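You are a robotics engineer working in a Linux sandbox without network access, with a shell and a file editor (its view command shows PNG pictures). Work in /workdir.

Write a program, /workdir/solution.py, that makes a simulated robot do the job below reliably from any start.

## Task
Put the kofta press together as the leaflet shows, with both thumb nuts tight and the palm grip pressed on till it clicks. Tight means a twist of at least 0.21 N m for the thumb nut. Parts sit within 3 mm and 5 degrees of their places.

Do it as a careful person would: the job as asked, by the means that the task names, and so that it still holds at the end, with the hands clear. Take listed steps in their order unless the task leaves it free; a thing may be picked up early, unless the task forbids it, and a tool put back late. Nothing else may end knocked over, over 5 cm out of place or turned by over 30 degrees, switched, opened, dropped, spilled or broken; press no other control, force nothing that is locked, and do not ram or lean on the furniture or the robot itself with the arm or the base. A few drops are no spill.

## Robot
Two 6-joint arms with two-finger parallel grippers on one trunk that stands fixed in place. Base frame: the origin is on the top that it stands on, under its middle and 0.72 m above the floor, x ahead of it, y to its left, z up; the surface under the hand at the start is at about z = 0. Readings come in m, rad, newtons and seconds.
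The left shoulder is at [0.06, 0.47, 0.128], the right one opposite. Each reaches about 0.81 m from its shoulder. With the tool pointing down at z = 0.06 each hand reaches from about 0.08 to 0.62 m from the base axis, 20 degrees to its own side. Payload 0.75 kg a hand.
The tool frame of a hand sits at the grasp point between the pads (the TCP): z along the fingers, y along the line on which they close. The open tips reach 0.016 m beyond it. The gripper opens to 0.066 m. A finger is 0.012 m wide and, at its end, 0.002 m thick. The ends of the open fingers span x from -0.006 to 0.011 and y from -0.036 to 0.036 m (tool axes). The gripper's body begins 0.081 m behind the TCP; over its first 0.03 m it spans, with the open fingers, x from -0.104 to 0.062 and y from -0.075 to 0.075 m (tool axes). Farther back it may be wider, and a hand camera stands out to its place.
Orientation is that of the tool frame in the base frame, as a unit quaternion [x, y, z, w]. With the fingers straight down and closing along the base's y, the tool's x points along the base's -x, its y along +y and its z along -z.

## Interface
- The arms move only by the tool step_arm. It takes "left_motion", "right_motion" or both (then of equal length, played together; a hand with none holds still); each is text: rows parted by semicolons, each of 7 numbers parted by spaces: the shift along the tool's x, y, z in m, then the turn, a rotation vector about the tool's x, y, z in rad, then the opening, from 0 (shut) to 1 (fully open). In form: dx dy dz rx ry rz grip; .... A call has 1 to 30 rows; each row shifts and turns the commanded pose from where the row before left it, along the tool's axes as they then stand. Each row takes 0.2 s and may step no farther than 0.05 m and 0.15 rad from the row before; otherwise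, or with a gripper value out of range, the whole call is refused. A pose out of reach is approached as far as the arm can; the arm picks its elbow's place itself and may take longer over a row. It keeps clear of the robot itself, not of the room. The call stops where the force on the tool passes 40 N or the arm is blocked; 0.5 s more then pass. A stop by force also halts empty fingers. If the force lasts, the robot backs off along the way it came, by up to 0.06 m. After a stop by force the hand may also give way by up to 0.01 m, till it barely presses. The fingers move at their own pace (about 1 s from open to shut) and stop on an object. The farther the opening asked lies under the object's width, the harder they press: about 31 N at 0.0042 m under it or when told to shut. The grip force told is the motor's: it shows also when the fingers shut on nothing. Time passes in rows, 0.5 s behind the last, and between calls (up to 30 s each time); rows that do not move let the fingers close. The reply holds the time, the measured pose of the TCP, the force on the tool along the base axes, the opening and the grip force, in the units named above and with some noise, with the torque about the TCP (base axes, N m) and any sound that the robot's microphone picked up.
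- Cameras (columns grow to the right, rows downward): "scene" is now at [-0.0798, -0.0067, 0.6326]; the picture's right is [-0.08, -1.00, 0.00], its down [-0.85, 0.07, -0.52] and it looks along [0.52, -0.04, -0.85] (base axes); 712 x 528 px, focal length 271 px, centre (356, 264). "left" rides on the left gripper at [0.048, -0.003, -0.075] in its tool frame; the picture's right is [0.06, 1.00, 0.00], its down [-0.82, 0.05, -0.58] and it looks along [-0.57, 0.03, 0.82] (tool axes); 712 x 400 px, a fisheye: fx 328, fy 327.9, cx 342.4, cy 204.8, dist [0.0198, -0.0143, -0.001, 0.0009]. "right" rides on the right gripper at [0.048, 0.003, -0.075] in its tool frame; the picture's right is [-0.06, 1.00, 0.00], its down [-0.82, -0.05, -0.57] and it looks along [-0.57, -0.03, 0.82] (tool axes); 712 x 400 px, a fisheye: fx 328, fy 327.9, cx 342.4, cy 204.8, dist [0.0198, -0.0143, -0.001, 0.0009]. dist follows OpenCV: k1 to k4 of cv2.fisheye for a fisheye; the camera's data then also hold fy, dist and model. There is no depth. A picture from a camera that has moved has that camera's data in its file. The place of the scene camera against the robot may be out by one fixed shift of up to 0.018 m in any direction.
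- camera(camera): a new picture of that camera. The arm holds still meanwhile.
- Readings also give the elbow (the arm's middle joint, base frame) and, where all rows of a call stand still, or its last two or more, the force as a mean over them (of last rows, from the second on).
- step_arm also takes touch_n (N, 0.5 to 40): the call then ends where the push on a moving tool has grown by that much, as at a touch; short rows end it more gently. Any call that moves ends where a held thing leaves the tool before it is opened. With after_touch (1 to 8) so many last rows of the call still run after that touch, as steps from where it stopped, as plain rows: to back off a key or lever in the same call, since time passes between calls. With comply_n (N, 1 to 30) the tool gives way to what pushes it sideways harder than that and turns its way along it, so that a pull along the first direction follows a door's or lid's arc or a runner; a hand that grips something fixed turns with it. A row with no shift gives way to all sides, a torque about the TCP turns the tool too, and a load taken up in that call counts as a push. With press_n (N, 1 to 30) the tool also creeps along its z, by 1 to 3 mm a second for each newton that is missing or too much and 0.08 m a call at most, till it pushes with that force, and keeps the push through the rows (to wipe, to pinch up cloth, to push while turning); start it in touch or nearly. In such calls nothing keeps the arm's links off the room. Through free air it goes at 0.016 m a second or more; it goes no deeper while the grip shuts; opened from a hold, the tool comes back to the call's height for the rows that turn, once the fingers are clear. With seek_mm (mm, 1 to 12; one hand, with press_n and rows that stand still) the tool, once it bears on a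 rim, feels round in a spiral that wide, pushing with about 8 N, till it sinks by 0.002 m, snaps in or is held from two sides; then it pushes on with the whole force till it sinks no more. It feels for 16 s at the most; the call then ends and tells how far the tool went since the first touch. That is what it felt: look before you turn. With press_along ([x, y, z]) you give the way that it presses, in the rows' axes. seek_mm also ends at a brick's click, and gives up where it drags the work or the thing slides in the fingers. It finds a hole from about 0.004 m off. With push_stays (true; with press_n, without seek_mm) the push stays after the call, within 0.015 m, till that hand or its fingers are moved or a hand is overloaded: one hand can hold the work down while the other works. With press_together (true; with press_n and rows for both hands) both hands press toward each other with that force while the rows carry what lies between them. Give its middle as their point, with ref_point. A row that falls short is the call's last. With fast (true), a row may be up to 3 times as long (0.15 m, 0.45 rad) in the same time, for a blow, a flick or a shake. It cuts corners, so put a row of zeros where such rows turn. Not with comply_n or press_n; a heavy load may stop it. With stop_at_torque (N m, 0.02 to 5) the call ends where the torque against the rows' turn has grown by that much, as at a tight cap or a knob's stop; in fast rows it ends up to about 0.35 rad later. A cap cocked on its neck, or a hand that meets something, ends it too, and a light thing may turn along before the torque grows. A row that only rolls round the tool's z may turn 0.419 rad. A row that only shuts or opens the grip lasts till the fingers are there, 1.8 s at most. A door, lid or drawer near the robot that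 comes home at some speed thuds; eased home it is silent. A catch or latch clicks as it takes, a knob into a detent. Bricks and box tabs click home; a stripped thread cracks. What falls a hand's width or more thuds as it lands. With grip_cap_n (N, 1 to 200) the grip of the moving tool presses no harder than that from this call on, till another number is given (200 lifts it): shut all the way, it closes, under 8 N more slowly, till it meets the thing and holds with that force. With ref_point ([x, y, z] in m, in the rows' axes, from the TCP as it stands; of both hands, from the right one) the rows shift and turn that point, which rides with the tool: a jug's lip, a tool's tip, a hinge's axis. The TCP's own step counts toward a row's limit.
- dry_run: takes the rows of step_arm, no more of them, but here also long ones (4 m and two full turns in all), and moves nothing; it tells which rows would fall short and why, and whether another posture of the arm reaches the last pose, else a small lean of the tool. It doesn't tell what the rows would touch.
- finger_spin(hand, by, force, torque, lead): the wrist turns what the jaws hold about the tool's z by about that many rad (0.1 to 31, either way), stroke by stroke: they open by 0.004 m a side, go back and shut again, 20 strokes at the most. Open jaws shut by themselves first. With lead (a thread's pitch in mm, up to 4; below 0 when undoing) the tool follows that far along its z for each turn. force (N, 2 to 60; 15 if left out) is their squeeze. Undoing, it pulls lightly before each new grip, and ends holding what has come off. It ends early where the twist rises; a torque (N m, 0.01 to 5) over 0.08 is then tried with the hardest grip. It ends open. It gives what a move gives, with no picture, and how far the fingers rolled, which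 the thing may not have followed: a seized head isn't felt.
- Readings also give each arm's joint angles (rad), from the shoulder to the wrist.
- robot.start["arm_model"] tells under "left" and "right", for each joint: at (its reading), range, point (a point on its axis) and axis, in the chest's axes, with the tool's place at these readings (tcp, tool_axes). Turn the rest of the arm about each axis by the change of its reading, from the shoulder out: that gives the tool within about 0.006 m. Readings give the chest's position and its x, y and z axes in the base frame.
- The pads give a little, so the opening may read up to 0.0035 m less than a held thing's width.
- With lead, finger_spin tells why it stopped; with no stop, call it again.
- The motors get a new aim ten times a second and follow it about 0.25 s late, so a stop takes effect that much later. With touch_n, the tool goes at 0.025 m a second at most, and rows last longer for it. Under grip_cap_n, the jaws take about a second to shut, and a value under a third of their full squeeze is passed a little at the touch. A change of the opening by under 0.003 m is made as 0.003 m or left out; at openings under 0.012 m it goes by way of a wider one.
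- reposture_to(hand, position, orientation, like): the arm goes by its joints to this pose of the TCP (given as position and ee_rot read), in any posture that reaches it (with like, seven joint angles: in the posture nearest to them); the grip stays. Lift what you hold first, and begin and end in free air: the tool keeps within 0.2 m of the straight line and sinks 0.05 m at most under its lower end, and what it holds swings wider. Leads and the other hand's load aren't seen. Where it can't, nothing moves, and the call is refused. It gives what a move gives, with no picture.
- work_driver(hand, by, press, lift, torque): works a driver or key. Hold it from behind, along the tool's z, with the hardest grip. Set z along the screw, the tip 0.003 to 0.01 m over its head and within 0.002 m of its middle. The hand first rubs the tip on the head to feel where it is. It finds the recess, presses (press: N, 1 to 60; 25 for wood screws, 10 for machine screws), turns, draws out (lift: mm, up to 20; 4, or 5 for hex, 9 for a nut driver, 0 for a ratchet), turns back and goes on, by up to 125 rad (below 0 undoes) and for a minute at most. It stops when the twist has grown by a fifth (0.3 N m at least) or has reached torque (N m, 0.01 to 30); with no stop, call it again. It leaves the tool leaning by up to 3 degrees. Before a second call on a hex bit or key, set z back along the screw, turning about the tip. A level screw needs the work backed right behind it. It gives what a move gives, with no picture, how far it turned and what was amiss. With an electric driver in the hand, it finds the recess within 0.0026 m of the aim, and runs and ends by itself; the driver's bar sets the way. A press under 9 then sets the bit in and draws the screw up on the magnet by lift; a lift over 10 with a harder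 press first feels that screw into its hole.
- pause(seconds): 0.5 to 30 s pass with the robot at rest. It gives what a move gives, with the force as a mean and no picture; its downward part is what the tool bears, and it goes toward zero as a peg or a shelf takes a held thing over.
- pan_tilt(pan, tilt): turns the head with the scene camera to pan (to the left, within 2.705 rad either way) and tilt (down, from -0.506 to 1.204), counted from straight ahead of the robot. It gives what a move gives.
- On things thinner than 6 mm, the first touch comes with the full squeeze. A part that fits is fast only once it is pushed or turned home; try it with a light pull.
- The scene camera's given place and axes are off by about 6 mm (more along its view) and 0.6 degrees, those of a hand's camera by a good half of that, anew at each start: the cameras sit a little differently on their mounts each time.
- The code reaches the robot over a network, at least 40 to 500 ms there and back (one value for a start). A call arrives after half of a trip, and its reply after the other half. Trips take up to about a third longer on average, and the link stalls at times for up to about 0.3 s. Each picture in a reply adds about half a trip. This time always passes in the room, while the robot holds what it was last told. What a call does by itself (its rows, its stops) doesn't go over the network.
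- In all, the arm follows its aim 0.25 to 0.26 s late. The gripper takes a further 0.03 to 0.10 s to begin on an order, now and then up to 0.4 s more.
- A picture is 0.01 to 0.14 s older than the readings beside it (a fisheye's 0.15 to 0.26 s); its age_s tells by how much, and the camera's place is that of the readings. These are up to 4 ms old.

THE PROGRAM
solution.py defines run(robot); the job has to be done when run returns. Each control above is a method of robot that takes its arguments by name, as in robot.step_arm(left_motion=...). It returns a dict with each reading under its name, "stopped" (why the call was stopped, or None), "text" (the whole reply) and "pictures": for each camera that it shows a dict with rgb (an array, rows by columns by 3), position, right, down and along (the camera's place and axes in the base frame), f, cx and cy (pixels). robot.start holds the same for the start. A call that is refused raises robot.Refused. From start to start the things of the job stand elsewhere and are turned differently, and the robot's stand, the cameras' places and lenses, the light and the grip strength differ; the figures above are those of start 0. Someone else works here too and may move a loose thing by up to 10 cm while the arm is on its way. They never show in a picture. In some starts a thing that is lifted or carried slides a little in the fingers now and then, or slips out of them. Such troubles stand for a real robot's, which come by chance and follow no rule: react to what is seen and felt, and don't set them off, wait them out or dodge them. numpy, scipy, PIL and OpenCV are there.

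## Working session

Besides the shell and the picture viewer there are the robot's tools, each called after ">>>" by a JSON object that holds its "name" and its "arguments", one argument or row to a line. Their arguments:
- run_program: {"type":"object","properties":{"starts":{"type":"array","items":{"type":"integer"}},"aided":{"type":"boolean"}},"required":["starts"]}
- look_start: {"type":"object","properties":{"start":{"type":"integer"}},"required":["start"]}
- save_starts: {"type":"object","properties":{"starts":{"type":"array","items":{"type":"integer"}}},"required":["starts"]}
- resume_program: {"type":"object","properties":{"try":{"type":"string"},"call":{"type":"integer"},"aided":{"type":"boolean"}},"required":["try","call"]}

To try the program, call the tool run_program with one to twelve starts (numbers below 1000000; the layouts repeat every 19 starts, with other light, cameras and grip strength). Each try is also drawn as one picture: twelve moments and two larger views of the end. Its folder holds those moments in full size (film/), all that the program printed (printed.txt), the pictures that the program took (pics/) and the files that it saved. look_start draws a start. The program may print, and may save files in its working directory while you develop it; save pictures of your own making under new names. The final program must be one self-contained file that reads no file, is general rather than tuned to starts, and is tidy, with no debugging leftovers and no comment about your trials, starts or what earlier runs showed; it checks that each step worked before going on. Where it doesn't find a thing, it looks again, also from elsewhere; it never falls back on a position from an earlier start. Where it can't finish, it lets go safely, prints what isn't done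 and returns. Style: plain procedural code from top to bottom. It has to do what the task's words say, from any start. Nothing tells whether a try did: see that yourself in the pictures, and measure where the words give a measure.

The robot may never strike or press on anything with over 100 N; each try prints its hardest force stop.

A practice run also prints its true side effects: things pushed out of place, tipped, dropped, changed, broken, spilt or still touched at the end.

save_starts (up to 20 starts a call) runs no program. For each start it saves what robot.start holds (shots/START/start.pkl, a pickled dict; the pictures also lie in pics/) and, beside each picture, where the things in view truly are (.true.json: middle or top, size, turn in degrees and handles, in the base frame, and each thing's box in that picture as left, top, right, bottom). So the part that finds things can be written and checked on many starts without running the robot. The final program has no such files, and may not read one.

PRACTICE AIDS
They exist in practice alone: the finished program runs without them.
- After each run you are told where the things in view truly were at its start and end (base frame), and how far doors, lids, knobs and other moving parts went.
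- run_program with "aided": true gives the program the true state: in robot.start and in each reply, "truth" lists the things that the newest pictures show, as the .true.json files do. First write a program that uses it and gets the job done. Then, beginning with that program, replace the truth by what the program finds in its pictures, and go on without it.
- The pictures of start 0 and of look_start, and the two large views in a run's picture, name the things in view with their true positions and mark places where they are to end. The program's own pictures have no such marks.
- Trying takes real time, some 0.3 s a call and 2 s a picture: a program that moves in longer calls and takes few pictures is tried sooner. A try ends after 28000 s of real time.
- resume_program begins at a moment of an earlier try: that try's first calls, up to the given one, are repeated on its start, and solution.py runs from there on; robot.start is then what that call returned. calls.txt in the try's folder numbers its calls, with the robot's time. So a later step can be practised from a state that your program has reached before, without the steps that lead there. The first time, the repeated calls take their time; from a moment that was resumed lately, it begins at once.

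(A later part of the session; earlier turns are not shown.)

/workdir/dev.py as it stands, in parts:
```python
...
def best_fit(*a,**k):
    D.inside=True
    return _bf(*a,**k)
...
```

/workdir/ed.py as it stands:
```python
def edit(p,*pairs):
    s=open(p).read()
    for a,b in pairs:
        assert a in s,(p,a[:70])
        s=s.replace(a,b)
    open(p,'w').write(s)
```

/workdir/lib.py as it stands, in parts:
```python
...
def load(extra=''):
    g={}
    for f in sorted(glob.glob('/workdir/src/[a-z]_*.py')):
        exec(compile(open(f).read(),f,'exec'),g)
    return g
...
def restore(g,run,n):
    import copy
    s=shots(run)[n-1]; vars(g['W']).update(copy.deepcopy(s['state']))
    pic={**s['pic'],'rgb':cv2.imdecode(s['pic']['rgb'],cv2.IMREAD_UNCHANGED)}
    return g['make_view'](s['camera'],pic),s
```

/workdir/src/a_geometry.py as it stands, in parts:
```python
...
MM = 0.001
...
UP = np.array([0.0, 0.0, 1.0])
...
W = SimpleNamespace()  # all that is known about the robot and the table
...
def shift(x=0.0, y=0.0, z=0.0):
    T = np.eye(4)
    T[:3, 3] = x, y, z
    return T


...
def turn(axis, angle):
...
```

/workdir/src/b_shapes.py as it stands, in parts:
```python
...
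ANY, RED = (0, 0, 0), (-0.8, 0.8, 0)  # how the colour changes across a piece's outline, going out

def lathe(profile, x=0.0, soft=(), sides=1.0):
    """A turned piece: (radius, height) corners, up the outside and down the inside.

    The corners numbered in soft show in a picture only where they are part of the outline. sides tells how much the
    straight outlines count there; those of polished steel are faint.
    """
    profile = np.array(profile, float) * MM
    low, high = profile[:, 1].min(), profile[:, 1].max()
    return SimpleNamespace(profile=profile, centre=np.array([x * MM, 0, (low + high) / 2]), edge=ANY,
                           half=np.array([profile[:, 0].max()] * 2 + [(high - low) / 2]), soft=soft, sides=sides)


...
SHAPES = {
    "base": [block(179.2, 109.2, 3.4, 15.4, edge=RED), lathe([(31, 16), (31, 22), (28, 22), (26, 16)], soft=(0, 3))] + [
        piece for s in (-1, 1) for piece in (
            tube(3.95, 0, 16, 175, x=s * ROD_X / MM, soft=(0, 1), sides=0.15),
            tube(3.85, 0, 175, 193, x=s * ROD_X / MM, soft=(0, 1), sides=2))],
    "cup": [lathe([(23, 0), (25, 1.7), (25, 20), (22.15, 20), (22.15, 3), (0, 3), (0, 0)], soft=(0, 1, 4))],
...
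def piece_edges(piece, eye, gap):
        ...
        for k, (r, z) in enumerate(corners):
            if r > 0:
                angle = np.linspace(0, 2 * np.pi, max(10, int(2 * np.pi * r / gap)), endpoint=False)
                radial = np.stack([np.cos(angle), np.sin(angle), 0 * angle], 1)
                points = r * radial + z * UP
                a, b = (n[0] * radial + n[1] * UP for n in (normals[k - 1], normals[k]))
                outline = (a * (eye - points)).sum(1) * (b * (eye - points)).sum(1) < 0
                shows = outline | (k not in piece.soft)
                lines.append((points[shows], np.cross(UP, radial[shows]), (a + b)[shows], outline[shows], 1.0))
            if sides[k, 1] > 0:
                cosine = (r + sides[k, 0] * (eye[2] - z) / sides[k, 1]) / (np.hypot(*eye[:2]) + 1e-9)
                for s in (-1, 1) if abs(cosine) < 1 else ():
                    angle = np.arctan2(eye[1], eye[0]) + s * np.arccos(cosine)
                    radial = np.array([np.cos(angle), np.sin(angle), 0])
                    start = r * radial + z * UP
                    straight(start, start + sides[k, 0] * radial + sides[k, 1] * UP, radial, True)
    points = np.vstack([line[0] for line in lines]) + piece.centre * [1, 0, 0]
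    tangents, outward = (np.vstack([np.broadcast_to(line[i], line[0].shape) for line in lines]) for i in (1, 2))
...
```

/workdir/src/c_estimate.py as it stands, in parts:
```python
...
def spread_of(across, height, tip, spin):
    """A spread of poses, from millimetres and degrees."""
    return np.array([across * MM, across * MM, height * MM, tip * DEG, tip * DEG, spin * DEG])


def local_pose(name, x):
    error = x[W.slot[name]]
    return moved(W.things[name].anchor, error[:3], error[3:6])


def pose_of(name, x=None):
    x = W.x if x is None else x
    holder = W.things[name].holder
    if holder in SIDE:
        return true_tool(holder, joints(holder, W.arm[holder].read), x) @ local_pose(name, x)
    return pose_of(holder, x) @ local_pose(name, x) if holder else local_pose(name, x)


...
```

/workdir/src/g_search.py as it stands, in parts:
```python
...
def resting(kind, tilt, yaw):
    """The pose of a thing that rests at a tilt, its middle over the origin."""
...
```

View /workdir/v/a.png

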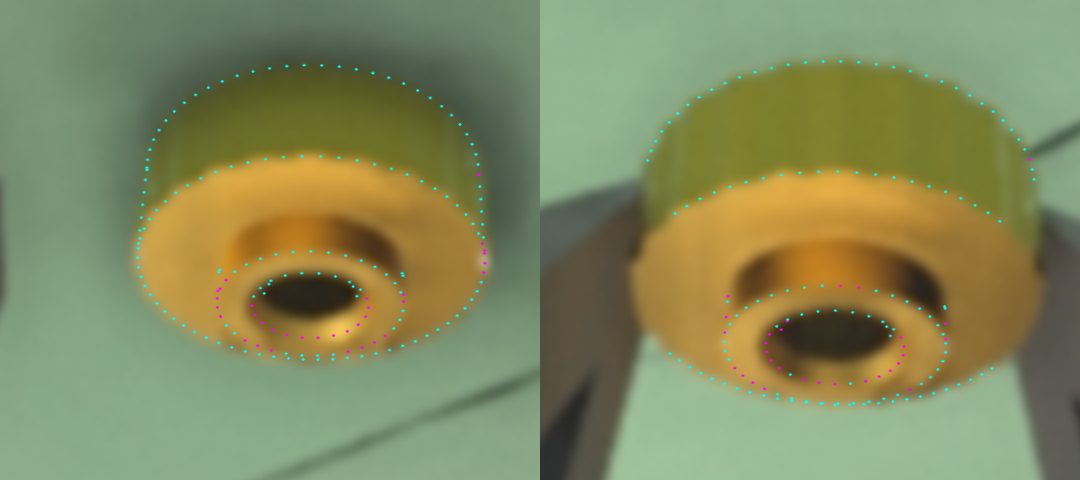

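```bash
cd /workdir && python - <<'E'
from ed import edit
edit('src/b_shapes.py',
('''def lathe(profile, x=0.0, soft=(), sides=1.0):''','''def lathe(profile, x=0.0, soft=(), telling=(), sides=1.0):'''),
('''    The corners numbered in soft show in a picture only where they are part of the outline. sides tells how much the
    straight outlines count there; those of polished steel are faint.
''','''    The corners numbered in soft show in a picture only where they are part of the outline; those in telling count
    extra, for they tell which way up the piece is. sides is the worth of the straight outlines, low on polished steel.
'''),
('''    return SimpleNamespace(profile=profile, centre=np.array([x * MM, 0, (low + high) / 2]), edge=ANY,
                           half=np.array([profile[:, 0].max()] * 2 + [(high - low) / 2]), soft=soft, sides=sides)''',
'''    return SimpleNamespace(profile=profile, centre=np.array([x * MM, 0, (low + high) / 2]), edge=ANY, sides=sides,
                           half=np.array([profile[:, 0].max()] * 2 + [(high - low) / 2]), soft=soft, telling=telling)'''),
('''                lines.append((points[shows], np.cross(UP, radial[shows]), (a + b)[shows], outline[shows], 1.0))''',
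'''                lines.append((points[shows], np.cross(UP, radial[shows]), (a + b)[shows], outline[shows],
                              3.0 if k in piece.telling else 1.0))'''))
E
cat > t15.py <<'E'
import sys,numpy as np,vis,re
from lib import *
g=load(); W=g['W']; globals().update({k:v for k,v in g.items() if k[0]!='_'})
def trial(run,n,name,inv):
    v,s=restore(g,run,n); T=pose_of(name); hand=W.things[name].holder
    if hand:
        A=local_pose(name,W.x); A=A@shift(z=.014)@turn('y',np.pi) if inv else A
        r=best_fit(v,name,[(0,(A,spread_of(1.5,1.5,2,2),hand,.007))],0.2)
    else:
        A=shift(*T[:2,3])@resting('nut',180*inv,0)
        r=best_fit(v,name,[(0,(A,spread_of(3,.3,.1,3)))],0.2)
    return int(100*r),v
for r,c,h,soft,tell in ((7.8,5.5,1.5,(),(4,5,6)),(7.8,5.5,1.5,(5,6),(4,5,6)),(7.8,5.5,1.5,(0,5,6),(4,5,6)),(7.8,5.5,1.5,(5,6),(1,4,5,6)),(7.8,5.3,1.3,(5,6),(1,4,5,6)),(8,5.6,1.6,(5,6),(1,4,5,6))):
    SHAPES['nut']=[lathe([(r,0),(r,4),(15.15,4),(15.15,14),(4,14),(4,h),(c,0)],soft=soft,telling=tell)]
    print(r,c,soft,tell,[(trial('021_start6',n,'nut',0)[0],trial('021_start6',n,'nut',1)[0]) for n in (178,179,180,181)],'| upright:',[(trial('021_start6',n,'nut',0)[0],trial('021_start6',n,'nut',1)[0]) for n in (172,173,174,175)],[(trial('021_start5',n,'nut 2',0)[0],trial('021_start5',n,'nut 2',1)[0]) for n in (133,134,135,136)])
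E
OMP_NUM_THREADS=1 python t15.py
```

```text
7.8 5.5 () (4, 5, 6) [(77, 78), (81, 80), (70, 85), (58, 82)] | upright: [(78, 53), (95, 47), (94, 32), (97, 38)] [(79, 54), (95, 58), (97, 41), (90, 33)]
7.8 5.5 (5, 6) (4, 5, 6) [(77, 79), (81, 80), (70, 84), (58, 82)] | upright: [(78, 50), (95, 56), (94, 35), (97, 48)] [(79, 52), (95, 62), (97, 41), (90, 48)]
7.8 5.5 (0, 5, 6) (4, 5, 6) [(77, 79), (81, 80), (70, 84), (58, 82)] | upright: [(78, 52), (95, 58), (94, 45), (97, 51)] [(79, 55), (95, 64), (97, 42), (90, 39)]
7.8 5.5 (5, 6) (1, 4, 5, 6) [(77, 78), (81, 80), (70, 84), (58, 84)] | upright: [(78, 46), (95, 51), (94, 32), (97, 42)] [(79, 48), (95, 56), (97, 38), (90, 44)]
7.8 5.3 (5, 6) (1, 4, 5, 6) [(80, 78), (81, 80), (70, 85), (58, 84)] | upright: [(81, 46), (95, 51), (94, 30), (97, 43)] [(79, 48), (94, 56), (96, 38), (91, 43)]
8 5.6 (5, 6) (1, 4, 5, 6) [(73, 78), (81, 80), (70, 83), (58, 86)] | upright: [(78, 45), (95, 52), (94, 32), (97, 41)] [(79, 48), (95, 53), (97, 37), (90, 42)]
```

```bash
cd /workdir && for k in piston guide; do for f in runs/021_start*/log.txt; do awk -v k="ASSEMBLE $k" '$0~k{on=1} on&&/LET_GO/{g=1} g&&/pic/{print; n++; if(n==2)exit}' $f | sed 's/  */ /g; s/ t0\/0//g' | grep -o "$k:[^;]*" | tr '\n' '|'; echo; done; done; grep -c "PUSH_ON" runs/021_start*/log.txt | tr '\n' ' '; echo; grep -E "pic [0-9]+ (left|right) [a-z 2]+:0.00[^;]*L\[" runs/021_start*/log.txt | cut -c1-90 | sed 's/  */ /g' | head
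```

```text
piston:0.89 e[ 5 -1 1] L[-0.5 -0.2 -0.9 0. -0.7 0.1]|piston:0.88 e[ 5 -2 -1] t1/0 L[-0.8 -0.1 -0.7 0.4 0.4 -0. ]|

piston:0.92 e[0 3 4] t1/1 L[-1.7 0.4 -0.7 -0. -1.3 -0.3]|piston:0.83 e[ 1 3 -1] t1/1 L[ 0.3 -0. -0.8 0.6 0.6 0. ]|
piston:0.81 e[-1 -9 0] L[ 1.1 -0. -0.5 -0. 0.6 0. ]|piston:0.84 e[ -1 -10 -1] L[ 0.2 -0.3 -0.4 0.4 0.1 0. ]|
piston:0.92 e[-6 -3 0] L[-0.3 -1.2 -0.3 0.2 -0.4 0.7]|piston:0.91 e[-6 -4 -3] L[ 0.6 -0.2 -2.6 0. 0.1 -0. ]|
piston:0.85 e[-5 0 0] L[ 1.5 -0.3 -0.6 0.2 0.9 -0. ]|piston:0.80 e[-5 0 -1] L[ 1. -0.6 -0.7 0.1 0.3 -0. ]|
piston:0.89 e[ 2 -5 1] t1/1 L[ 1.9 -0.2 -0.9 0.1 1.1 -0.1]|piston:0.90 e[ 1 -5 0] L[-0.5 -0.1 0.7 0.2 0.1 -0. ]|
piston:0.83 e[6 9 1] t1/0 L[-0.2 0.2 -0.2 -0.1 -0.1 0.2]|piston:0.79 e[6 7 1]|
piston:0.91 e[-7 8 2] t0/1 L[ 0.9 0. -0.6 -0. -0.3 -0. ]|piston:0.89 e[-5 8 -1] t0/1 L[-0.1 -0.7 -1.1 -0.3 0.3 -0. ]|
piston:0.86 e[5 6 1] L[ 0.3 -0.6 -0.4 0.3 -0.1 -0.4]|piston:0.83 e[5 6 1] L[ 0.3 0.6 1.4 0. -0.1 -0. ]|
piston:0.79 e[ 7 -2 0] L[ 0.1 -0.1 -0.5 0. 0.2 -0. ]|piston:0.80 e[ 7 -2 0] L[-0.4 -0.2 0.4 0. -0.1 -0. ]|
piston:0.87 e[4 7 0] L[-1. -0. 0.6 0. -0.4 -0. ]|piston:0.92 e[ 4 6 -2] L[-0.3 -0.6 -1.9 0.2 -0. -0. ]|
guide:0.90 e[ 5 -1 0] L[-1.3 -0. 0.3 0.1 -0.4 -0.2]|guide:0.90 e[ 5 -1 0] L[ 0.2 -0.1 0.4 0.1 0.2 -0. ]|

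guide:0.76 e[0 3 1] L[ 0. -0. -0.6 0.1 0.5 -0.4]|guide:0.91 e[0 4 0] L[ 1.6 -0.5 0.2 -0.1 0.1 -0. ]|
guide:0.84 e[ 0 -10 0] L[-0.2 -0.1 0.4 -0. -0.2 -0. ]|guide:0.85 e[ 0 -9 -1] L[ 0.6 -0.9 -0.5 -0.1 -0.4 0. ]|
guide:0.67 e[-6 -4 0] L[-0.2 0. -0.2 -0. 0.2 0. ]|guide:0.64 e[-6 -5 0]|
guide:0.85 e[-6 0 0] L[ 0.2 -0.1 -0.2 0.2 -0. -0. ]|guide:0.85 e[-5 0 0] L[-0.3 -0.6 0.6 -0.1 -0.5 0. ]|
guide:0.89 e[ 1 -5 -1] L[-0.2 -0.1 0.2 0.1 0.3 -0. ]|guide:0.88 e[ 1 -5 0] L[ 0.2 -0.9 0.7 0.1 -0.2 0. ]|
guide:0.90 e[ 5 8 -1] L[-0.4 -0. -0.2 0. 0.4 -0.1]|guide:0.80 e[6 9 3] L[ 2. 0.6 3.7 0.3 -0.2 0. ]|
guide:0.91 e[-6 8 0] L[-0.2 -0. 0.2 0. 0.4 -0. ]|guide:0.86 e[-6 8 -1] L[ 1. 0.4 0.3 -0. -0. -0. ]|
guide:0.88 e[ 5 5 -1] L[-0.7 -0. 0.1 -0. -0.1 -0. ]|guide:0.88 e[ 5 5 -1] L[ 0.4 -0.2 0.1 -0.5 -0.1 -0. ]|
guide:0.90 e[ 6 -2 0] L[-0.5 -0. 0.1 0.1 -0.2 0.2]|guide:0.91 e[ 6 -2 0] L[-0. 0.2 0.5 0.3 -0. 0. ]|
guide:0.83 e[ 4 7 -1] L[ 0.3 0. 0.7 -0.1 -0.1 0. ]|guide:0.86 e[5 6 0] L[ 0.5 0.1 1. 0.1 -0.2 0. ]|
runs/021_start0/log.txt:0 runs/021_start1/log.txt:0 runs/021_start12/log.txt:0 runs/021_start13/log.txt:0 runs/021_start14/log.txt:0 runs/021_start3/log.txt:0 runs/021_start4/log.txt:0 runs/021_start5/log.txt:0 runs/021_start6/log.txt:0 runs/021_start7/log.txt:0 runs/021_start8/log.txt:0 runs/021_start9/log.txt:0 
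runs/021_start9/log.txt: 501 pic 106 left yoke:0.00 e[0 7 0] t1/1 L[0. 0. 0. 0. 0. 0.];
runs/021_start9/log.txt: 503 pic 107 left yoke:0.00 e[ 2 9 -1] t1/1 L[0. 0. 0. 0. 0. 0.]
runs/021_start9/log.txt: 506 pic 108 left yoke:0.00 e[1 9 0] t0/0 L[0. 0. 0. 0. 0. 0.]; 
runs/021_start9/log.txt: 509 pic 109 left yoke:0.00 e[1 9 0] t0/0 L[0. 0. 0. 0. 0. 0.]; 
runs/021_start9/log.txt: 539 pic 110 left yoke:0.00 e[2 9 0] t3/1 L[0. 0. 0. 0. 0. 0.];
```

```bash
cd /workdir; wc -l src/*.py dev.py; cat src/a_geometry.py src/b_shapes.py
```

```text
   94 src/a_geometry.py
  144 src/b_shapes.py
  133 src/c_estimate.py
  318 src/d_vision.py
  108 src/e_motion.py
  180 src/f_paths.py
  197 src/g_search.py
  181 src/h_plans.py
   95 src/i_locate.py
  242 src/j_skills.py
  110 src/k_drag.py
   79 src/l_nuts.py
  133 src/m_job.py
   97 dev.py
 2111 total
"""Assembles the kofta press.

The program keeps one Gaussian estimate of the arms' errors, the cameras' mounts and the places of all
things, and sharpens it by fitting the things' edges in each picture. Every part is then picked, measured
in the hand, and set down along a path that was checked against that estimate.
"""
import itertools
import re
from types import SimpleNamespace

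import cv2
import numpy as np
from scipy.spatial.transform import Rotation

MM = 0.001
DEG = np.pi / 180
UP = np.array([0.0, 0.0, 1.0])
SIDE = {"left": 1, "right": -1}
W = SimpleNamespace()  # all that is known about the robot and the table


class Trouble(Exception):
    """A step did not work out."""


# ---------------------------------------------------------------- poses (4 x 4 matrices)

def shift(x=0.0, y=0.0, z=0.0):
    T = np.eye(4)
    T[:3, 3] = x, y, z
    return T


def twist(v):
    """The pose with the shift v[:3] and the rotation vector v[3:]."""
    T = shift(*v[:3])
    T[:3, :3] = cv2.Rodrigues(np.array(v[3:], float))[0]
    return T


def turn(axis, angle):
    i, j = {"x": (1, 2), "y": (2, 0), "z": (0, 1)}[axis]
    T = np.eye(4)
    T[i, i] = T[j, j] = np.cos(angle)
    T[j, i] = np.sin(angle)
    T[i, j] = -T[j, i]
    return T


def inverse(T):
    return np.linalg.inv(T)


def apply(T, points):
    return np.asarray(points, float) @ T[:3, :3].T + T[:3, 3]


def unit(v):
    return v / (np.linalg.norm(v, axis=-1, keepdims=True) + 1e-12)


def rotation_between(A, B):
    """The rotation vector, in the base frame, that turns pose A into pose B."""
    return Rotation.from_matrix(B[:3, :3] @ A[:3, :3].T).as_rotvec()


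def moved(T, by, rotation=(0.0, 0.0, 0.0)):
    """T shifted, and turned about its own origin, along the axes of the base frame."""
    out = twist([0, 0, 0, *rotation]) @ T
    out[:3, 3] = T[:3, 3] + by
    return out


def blend(A, B, share):
    return moved(A, (B[:3, 3] - A[:3, 3]) * share, rotation_between(A, B) * share)


def heading(T):
    return np.arctan2(T[1, 0], T[0, 0])


def lean(T):
    return np.arccos(np.clip(T[2, 2], -1, 1))


def wrap(angle):
    return (angle + np.pi) % (2 * np.pi) - np.pi


def pointing(yaw, tilt=0.0):
    """A tool pointing down, its camera looking toward yaw, then tilted so that the fingers reach that way."""
    return turn("z", yaw) @ turn("y", np.pi - tilt)


# ---------------------------------------------------------------- the things (sizes in mm)

ROD_X, ROD_TOP = 62 * MM, 193 * MM
ANY, RED = (0, 0, 0), (-0.8, 0.8, 0)  # how the colour changes across a piece's outline, going out


def lathe(profile, x=0.0, soft=(), telling=(), sides=1.0):
    """A turned piece: (radius, height) corners, up the outside and down the inside.

    The corners numbered in soft show in a picture only where they are part of the outline; those in telling count
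    extra, for they tell which way up the piece is. sides is the worth of the straight outlines, low on polished steel.
    """
    profile = np.array(profile, float) * MM
    low, high = profile[:, 1].min(), profile[:, 1].max()
    return SimpleNamespace(profile=profile, centre=np.array([x * MM, 0, (low + high) / 2]), edge=ANY, sides=sides,
                           half=np.array([profile[:, 0].max()] * 2 + [(high - low) / 2]), soft=soft, telling=telling)


def tube(outer, inner, low, high, **more):
    return lathe([(outer, low), (outer, high), (inner, high), (inner, low)], **more)


def block(length, width, low, high, x=0.0, edge=ANY, ends=True):
    return SimpleNamespace(profile=None, centre=np.array([x, 0, (low + high) / 2]) * MM, edge=edge, ends=ends,
                           half=np.array([length, width, high - low]) * MM / 2, sides=1.0)


def bar(ring, bore):
    """The cradle and the yoke: a ring with two arms that end in eyes for the rods."""
    def eye(outer, inner, x):
        return lathe([(outer, 0), (outer, 8), (inner + 1.15, 8), (inner, 6.85), (inner, 0)], x, soft=(1, 2))

    reach = np.sqrt(ring ** 2 - 10.4 ** 2)
    return [eye(ring, bore, 0)] + [piece for s in (-1, 1) for piece in (
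        eye(13, 4.6, s * ROD_X / MM), block(54.2 - reach, 20.8, 0, 8, x=s * (54.2 + reach) / 2, ends=False))]


SHAPES = {
    "base": [block(179.2, 109.2, 3.4, 15.4, edge=RED), lathe([(31, 16), (31, 22), (28, 22), (26, 16)], soft=(0, 3))] + [
        piece for s in (-1, 1) for piece in (
            tube(3.95, 0, 16, 175, x=s * ROD_X / MM, soft=(0, 1), sides=0.15),
            tube(3.85, 0, 175, 193, x=s * ROD_X / MM, soft=(0, 1), sides=2))],
    "cup": [lathe([(23, 0), (25, 1.7), (25, 20), (22.15, 20), (22.15, 3), (0, 3), (0, 0)], soft=(0, 1, 4))],
    "sleeve": [lathe([(9.9, 0), (9.9, 50), (5.7, 50), (4.6, 48.9), (4.6, 0)], soft=(1, 3))],
    "cradle": bar(31.5, 23.7),
    "nozzle": [lathe([(11.1, 0), (24.2, 25.6), (24.2, 28.1), (29.6, 28.1), (29.6, 44.1), (28.1, 44.1), (25.8, 38.7),
                      (25.8, 32), (18.5, 32), (6, 0)], soft=(1, 2, 6, 7, 9))],
    "barrel": [tube(25.5, 23.7, 0, 80, sides=0.4)],
    "piston": [lathe([(21.2, 0), (22.7, 2.3), (22.7, 15.4), (0, 15.4), (0, 0)], soft=(0, 1)),
               tube(5, 0, 15.4, 120, soft=(0,), sides=0.3),
               lathe([(3.5, 120), (3.5, 128.8), (2.2, 132), (0, 132), (0, 120)], soft=(0, 1))],
    "guide": [lathe([(20.7, 0), (23, 2), (23, 7), (28, 7), (28, 17), (5.3, 17), (5.3, 0)], soft=(0, 1, 2, 3))],
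    "yoke": bar(18, 5.45),
    "nut": [tube(15.15, 4, 4, 14)],
    "grip": [lathe([(9.7, 0), (17.6, 8.8), (19, 18.5), (15.5, 26), (0, 27), (0, 0)], soft=(0, 1, 2, 3))],
    "board": [block(239, 89.6, 0, 11.6), tube(33, 24.4, 12, 44, x=-70.8)],
    "rest": [block(9.6, 155.6, 0, 15.8, x=s * 43) for s in (-1, 1)] + [block(76, 39.6, 0, 5.7, ends=False)],
    "leaflet": [block(2, 420, 0, 282)],
}


def piece_edges(piece, eye, gap):
    """Points on the edges of a piece as seen from eye: tangents, outward ways, is outline, colour change, worth."""
    eye = eye - piece.centre * [1, 0, 0]
    lines = []

    def straight(a, b, out, outline):
        count = max(1, int(np.linalg.norm(b - a) / gap))
        points = a + (b - a) * ((np.arange(count) + 0.5) / count)[:, None]
        lines.append((points, unit(b - a), out, outline, piece.sides))

    if piece.profile is None:
        axes, centre = np.eye(3), piece.centre * UP
        for along in range(3 if piece.ends else 1):
            i, j = (along + 1) % 3, (along + 2) % 3
            for a, b in itertools.product((-1, 1), repeat=2):
                middle = centre + piece.half * (a * axes[i] + b * axes[j])
                outline = a * (eye - middle)[i] * b * (eye - middle)[j] < 0
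                straight(middle - piece.half * axes[along], middle + piece.half * axes[along],
                         a * axes[i] + b * axes[j], outline)
    else:
        corners = piece.profile
        sides = np.roll(corners, -1, 0) - corners
        normals = unit(sides[:, ::-1] * [1, -1])
        for k, (r, z) in enumerate(corners):
            if r > 0:
                angle = np.linspace(0, 2 * np.pi, max(10, int(2 * np.pi * r / gap)), endpoint=False)
                radial = np.stack([np.cos(angle), np.sin(angle), 0 * angle], 1)
                points = r * radial + z * UP
                a, b = (n[0] * radial + n[1] * UP for n in (normals[k - 1], normals[k]))
                outline = (a * (eye - points)).sum(1) * (b * (eye - points)).sum(1) < 0
                shows = outline | (k not in piece.soft)
                lines.append((points[shows], np.cross(UP, radial[shows]), (a + b)[shows], outline[shows],
                              3.0 if k in piece.telling else 1.0))
            if sides[k, 1] > 0:
                cosine = (r + sides[k, 0] * (eye[2] - z) / sides[k, 1]) / (np.hypot(*eye[:2]) + 1e-9)
                for s in (-1, 1) if abs(cosine) < 1 else ():
                    angle = np.arctan2(eye[1], eye[0]) + s * np.arccos(cosine)
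                    radial = np.array([np.cos(angle), np.sin(angle), 0])
                    start = r * radial + z * UP
                    straight(start, start + sides[k, 0] * radial + sides[k, 1] * UP, radial, True)
    points = np.vstack([line[0] for line in lines]) + piece.centre * [1, 0, 0]
    tangents, outward = (np.vstack([np.broadcast_to(line[i], line[0].shape) for line in lines]) for i in (1, 2))
    outline, worth = (np.concatenate([np.broadcast_to(line[i], len(line[0])) for line in lines]) for i in (3, 4))
    return points, tangents, outward, outline, np.outer(outline, piece.edge), worth * np.where(outline, 1, 0.4)


def piece_hides(piece, eye, points):
    """Which of the points a piece hides from the eye."""
    ray = eye - points
    first = 0.6 * MM / np.linalg.norm(ray, axis=1)
    with np.errstate(divide="ignore", invalid="ignore"):
        if piece.profile is None:
            a, b = ((piece.centre + s * (piece.half - 0.1 * MM) - points) / ray for s in (-1, 1))
            return np.maximum(np.minimum(a, b).max(1), first) < np.minimum(np.maximum(a, b).min(1), 1)
        p = points - piece.centre * [1, 0, 0]
        hidden = np.zeros(len(points), bool)
        for (r0, z0), (r1, z1) in zip(piece.profile, np.roll(piece.profile, -1, 0)):
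            if z0 == z1:
                t = (z0 - p[:, 2]) / ray[:, 2]
                r = np.hypot(*(p[:, :2] + t[:, None] * ray[:, :2]).T)
                hidden |= (t > first) & (t < 1) & (r > min(r0, r1)) & (r < max(r0, r1) - 0.1 * MM)
            elif r0 + r1 > 0:
                slope = (r1 - r0) / (z1 - z0)
                r, dr = r0 - np.sign(z1 - z0) * 0.1 * MM + slope * (p[:, 2] - z0), slope * ray[:, 2]
                a = (ray[:, :2] ** 2).sum(1) - dr ** 2
                b = (ray[:, :2] * p[:, :2]).sum(1) - r * dr
                root = np.sqrt(b * b - a * ((p[:, :2] ** 2).sum(1) - r ** 2))
                for t in ((-b - root) / a, (-b + root) / a):
                    z = p[:, 2] + t * ray[:, 2]
                    hidden |= (t > first) & (t < 1) & (z > min(z0, z1)) & (z < max(z0, z1))
    return hidden


def piece_distance(piece, points):
    """How far the points lie from the solid block or cylinder round a piece (below 0: inside)."""
    d = np.abs(points - piece.centre)
    if piece.profile is None:
        d -= piece.half
    else:
        d = np.stack([np.hypot(d[..., 0], d[..., 1]), d[..., 2]], -1) - piece.half[1:]
    return np.linalg.norm(np.maximum(d, 0), axis=-1) + np.minimum(d.max(-1), 0)
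```

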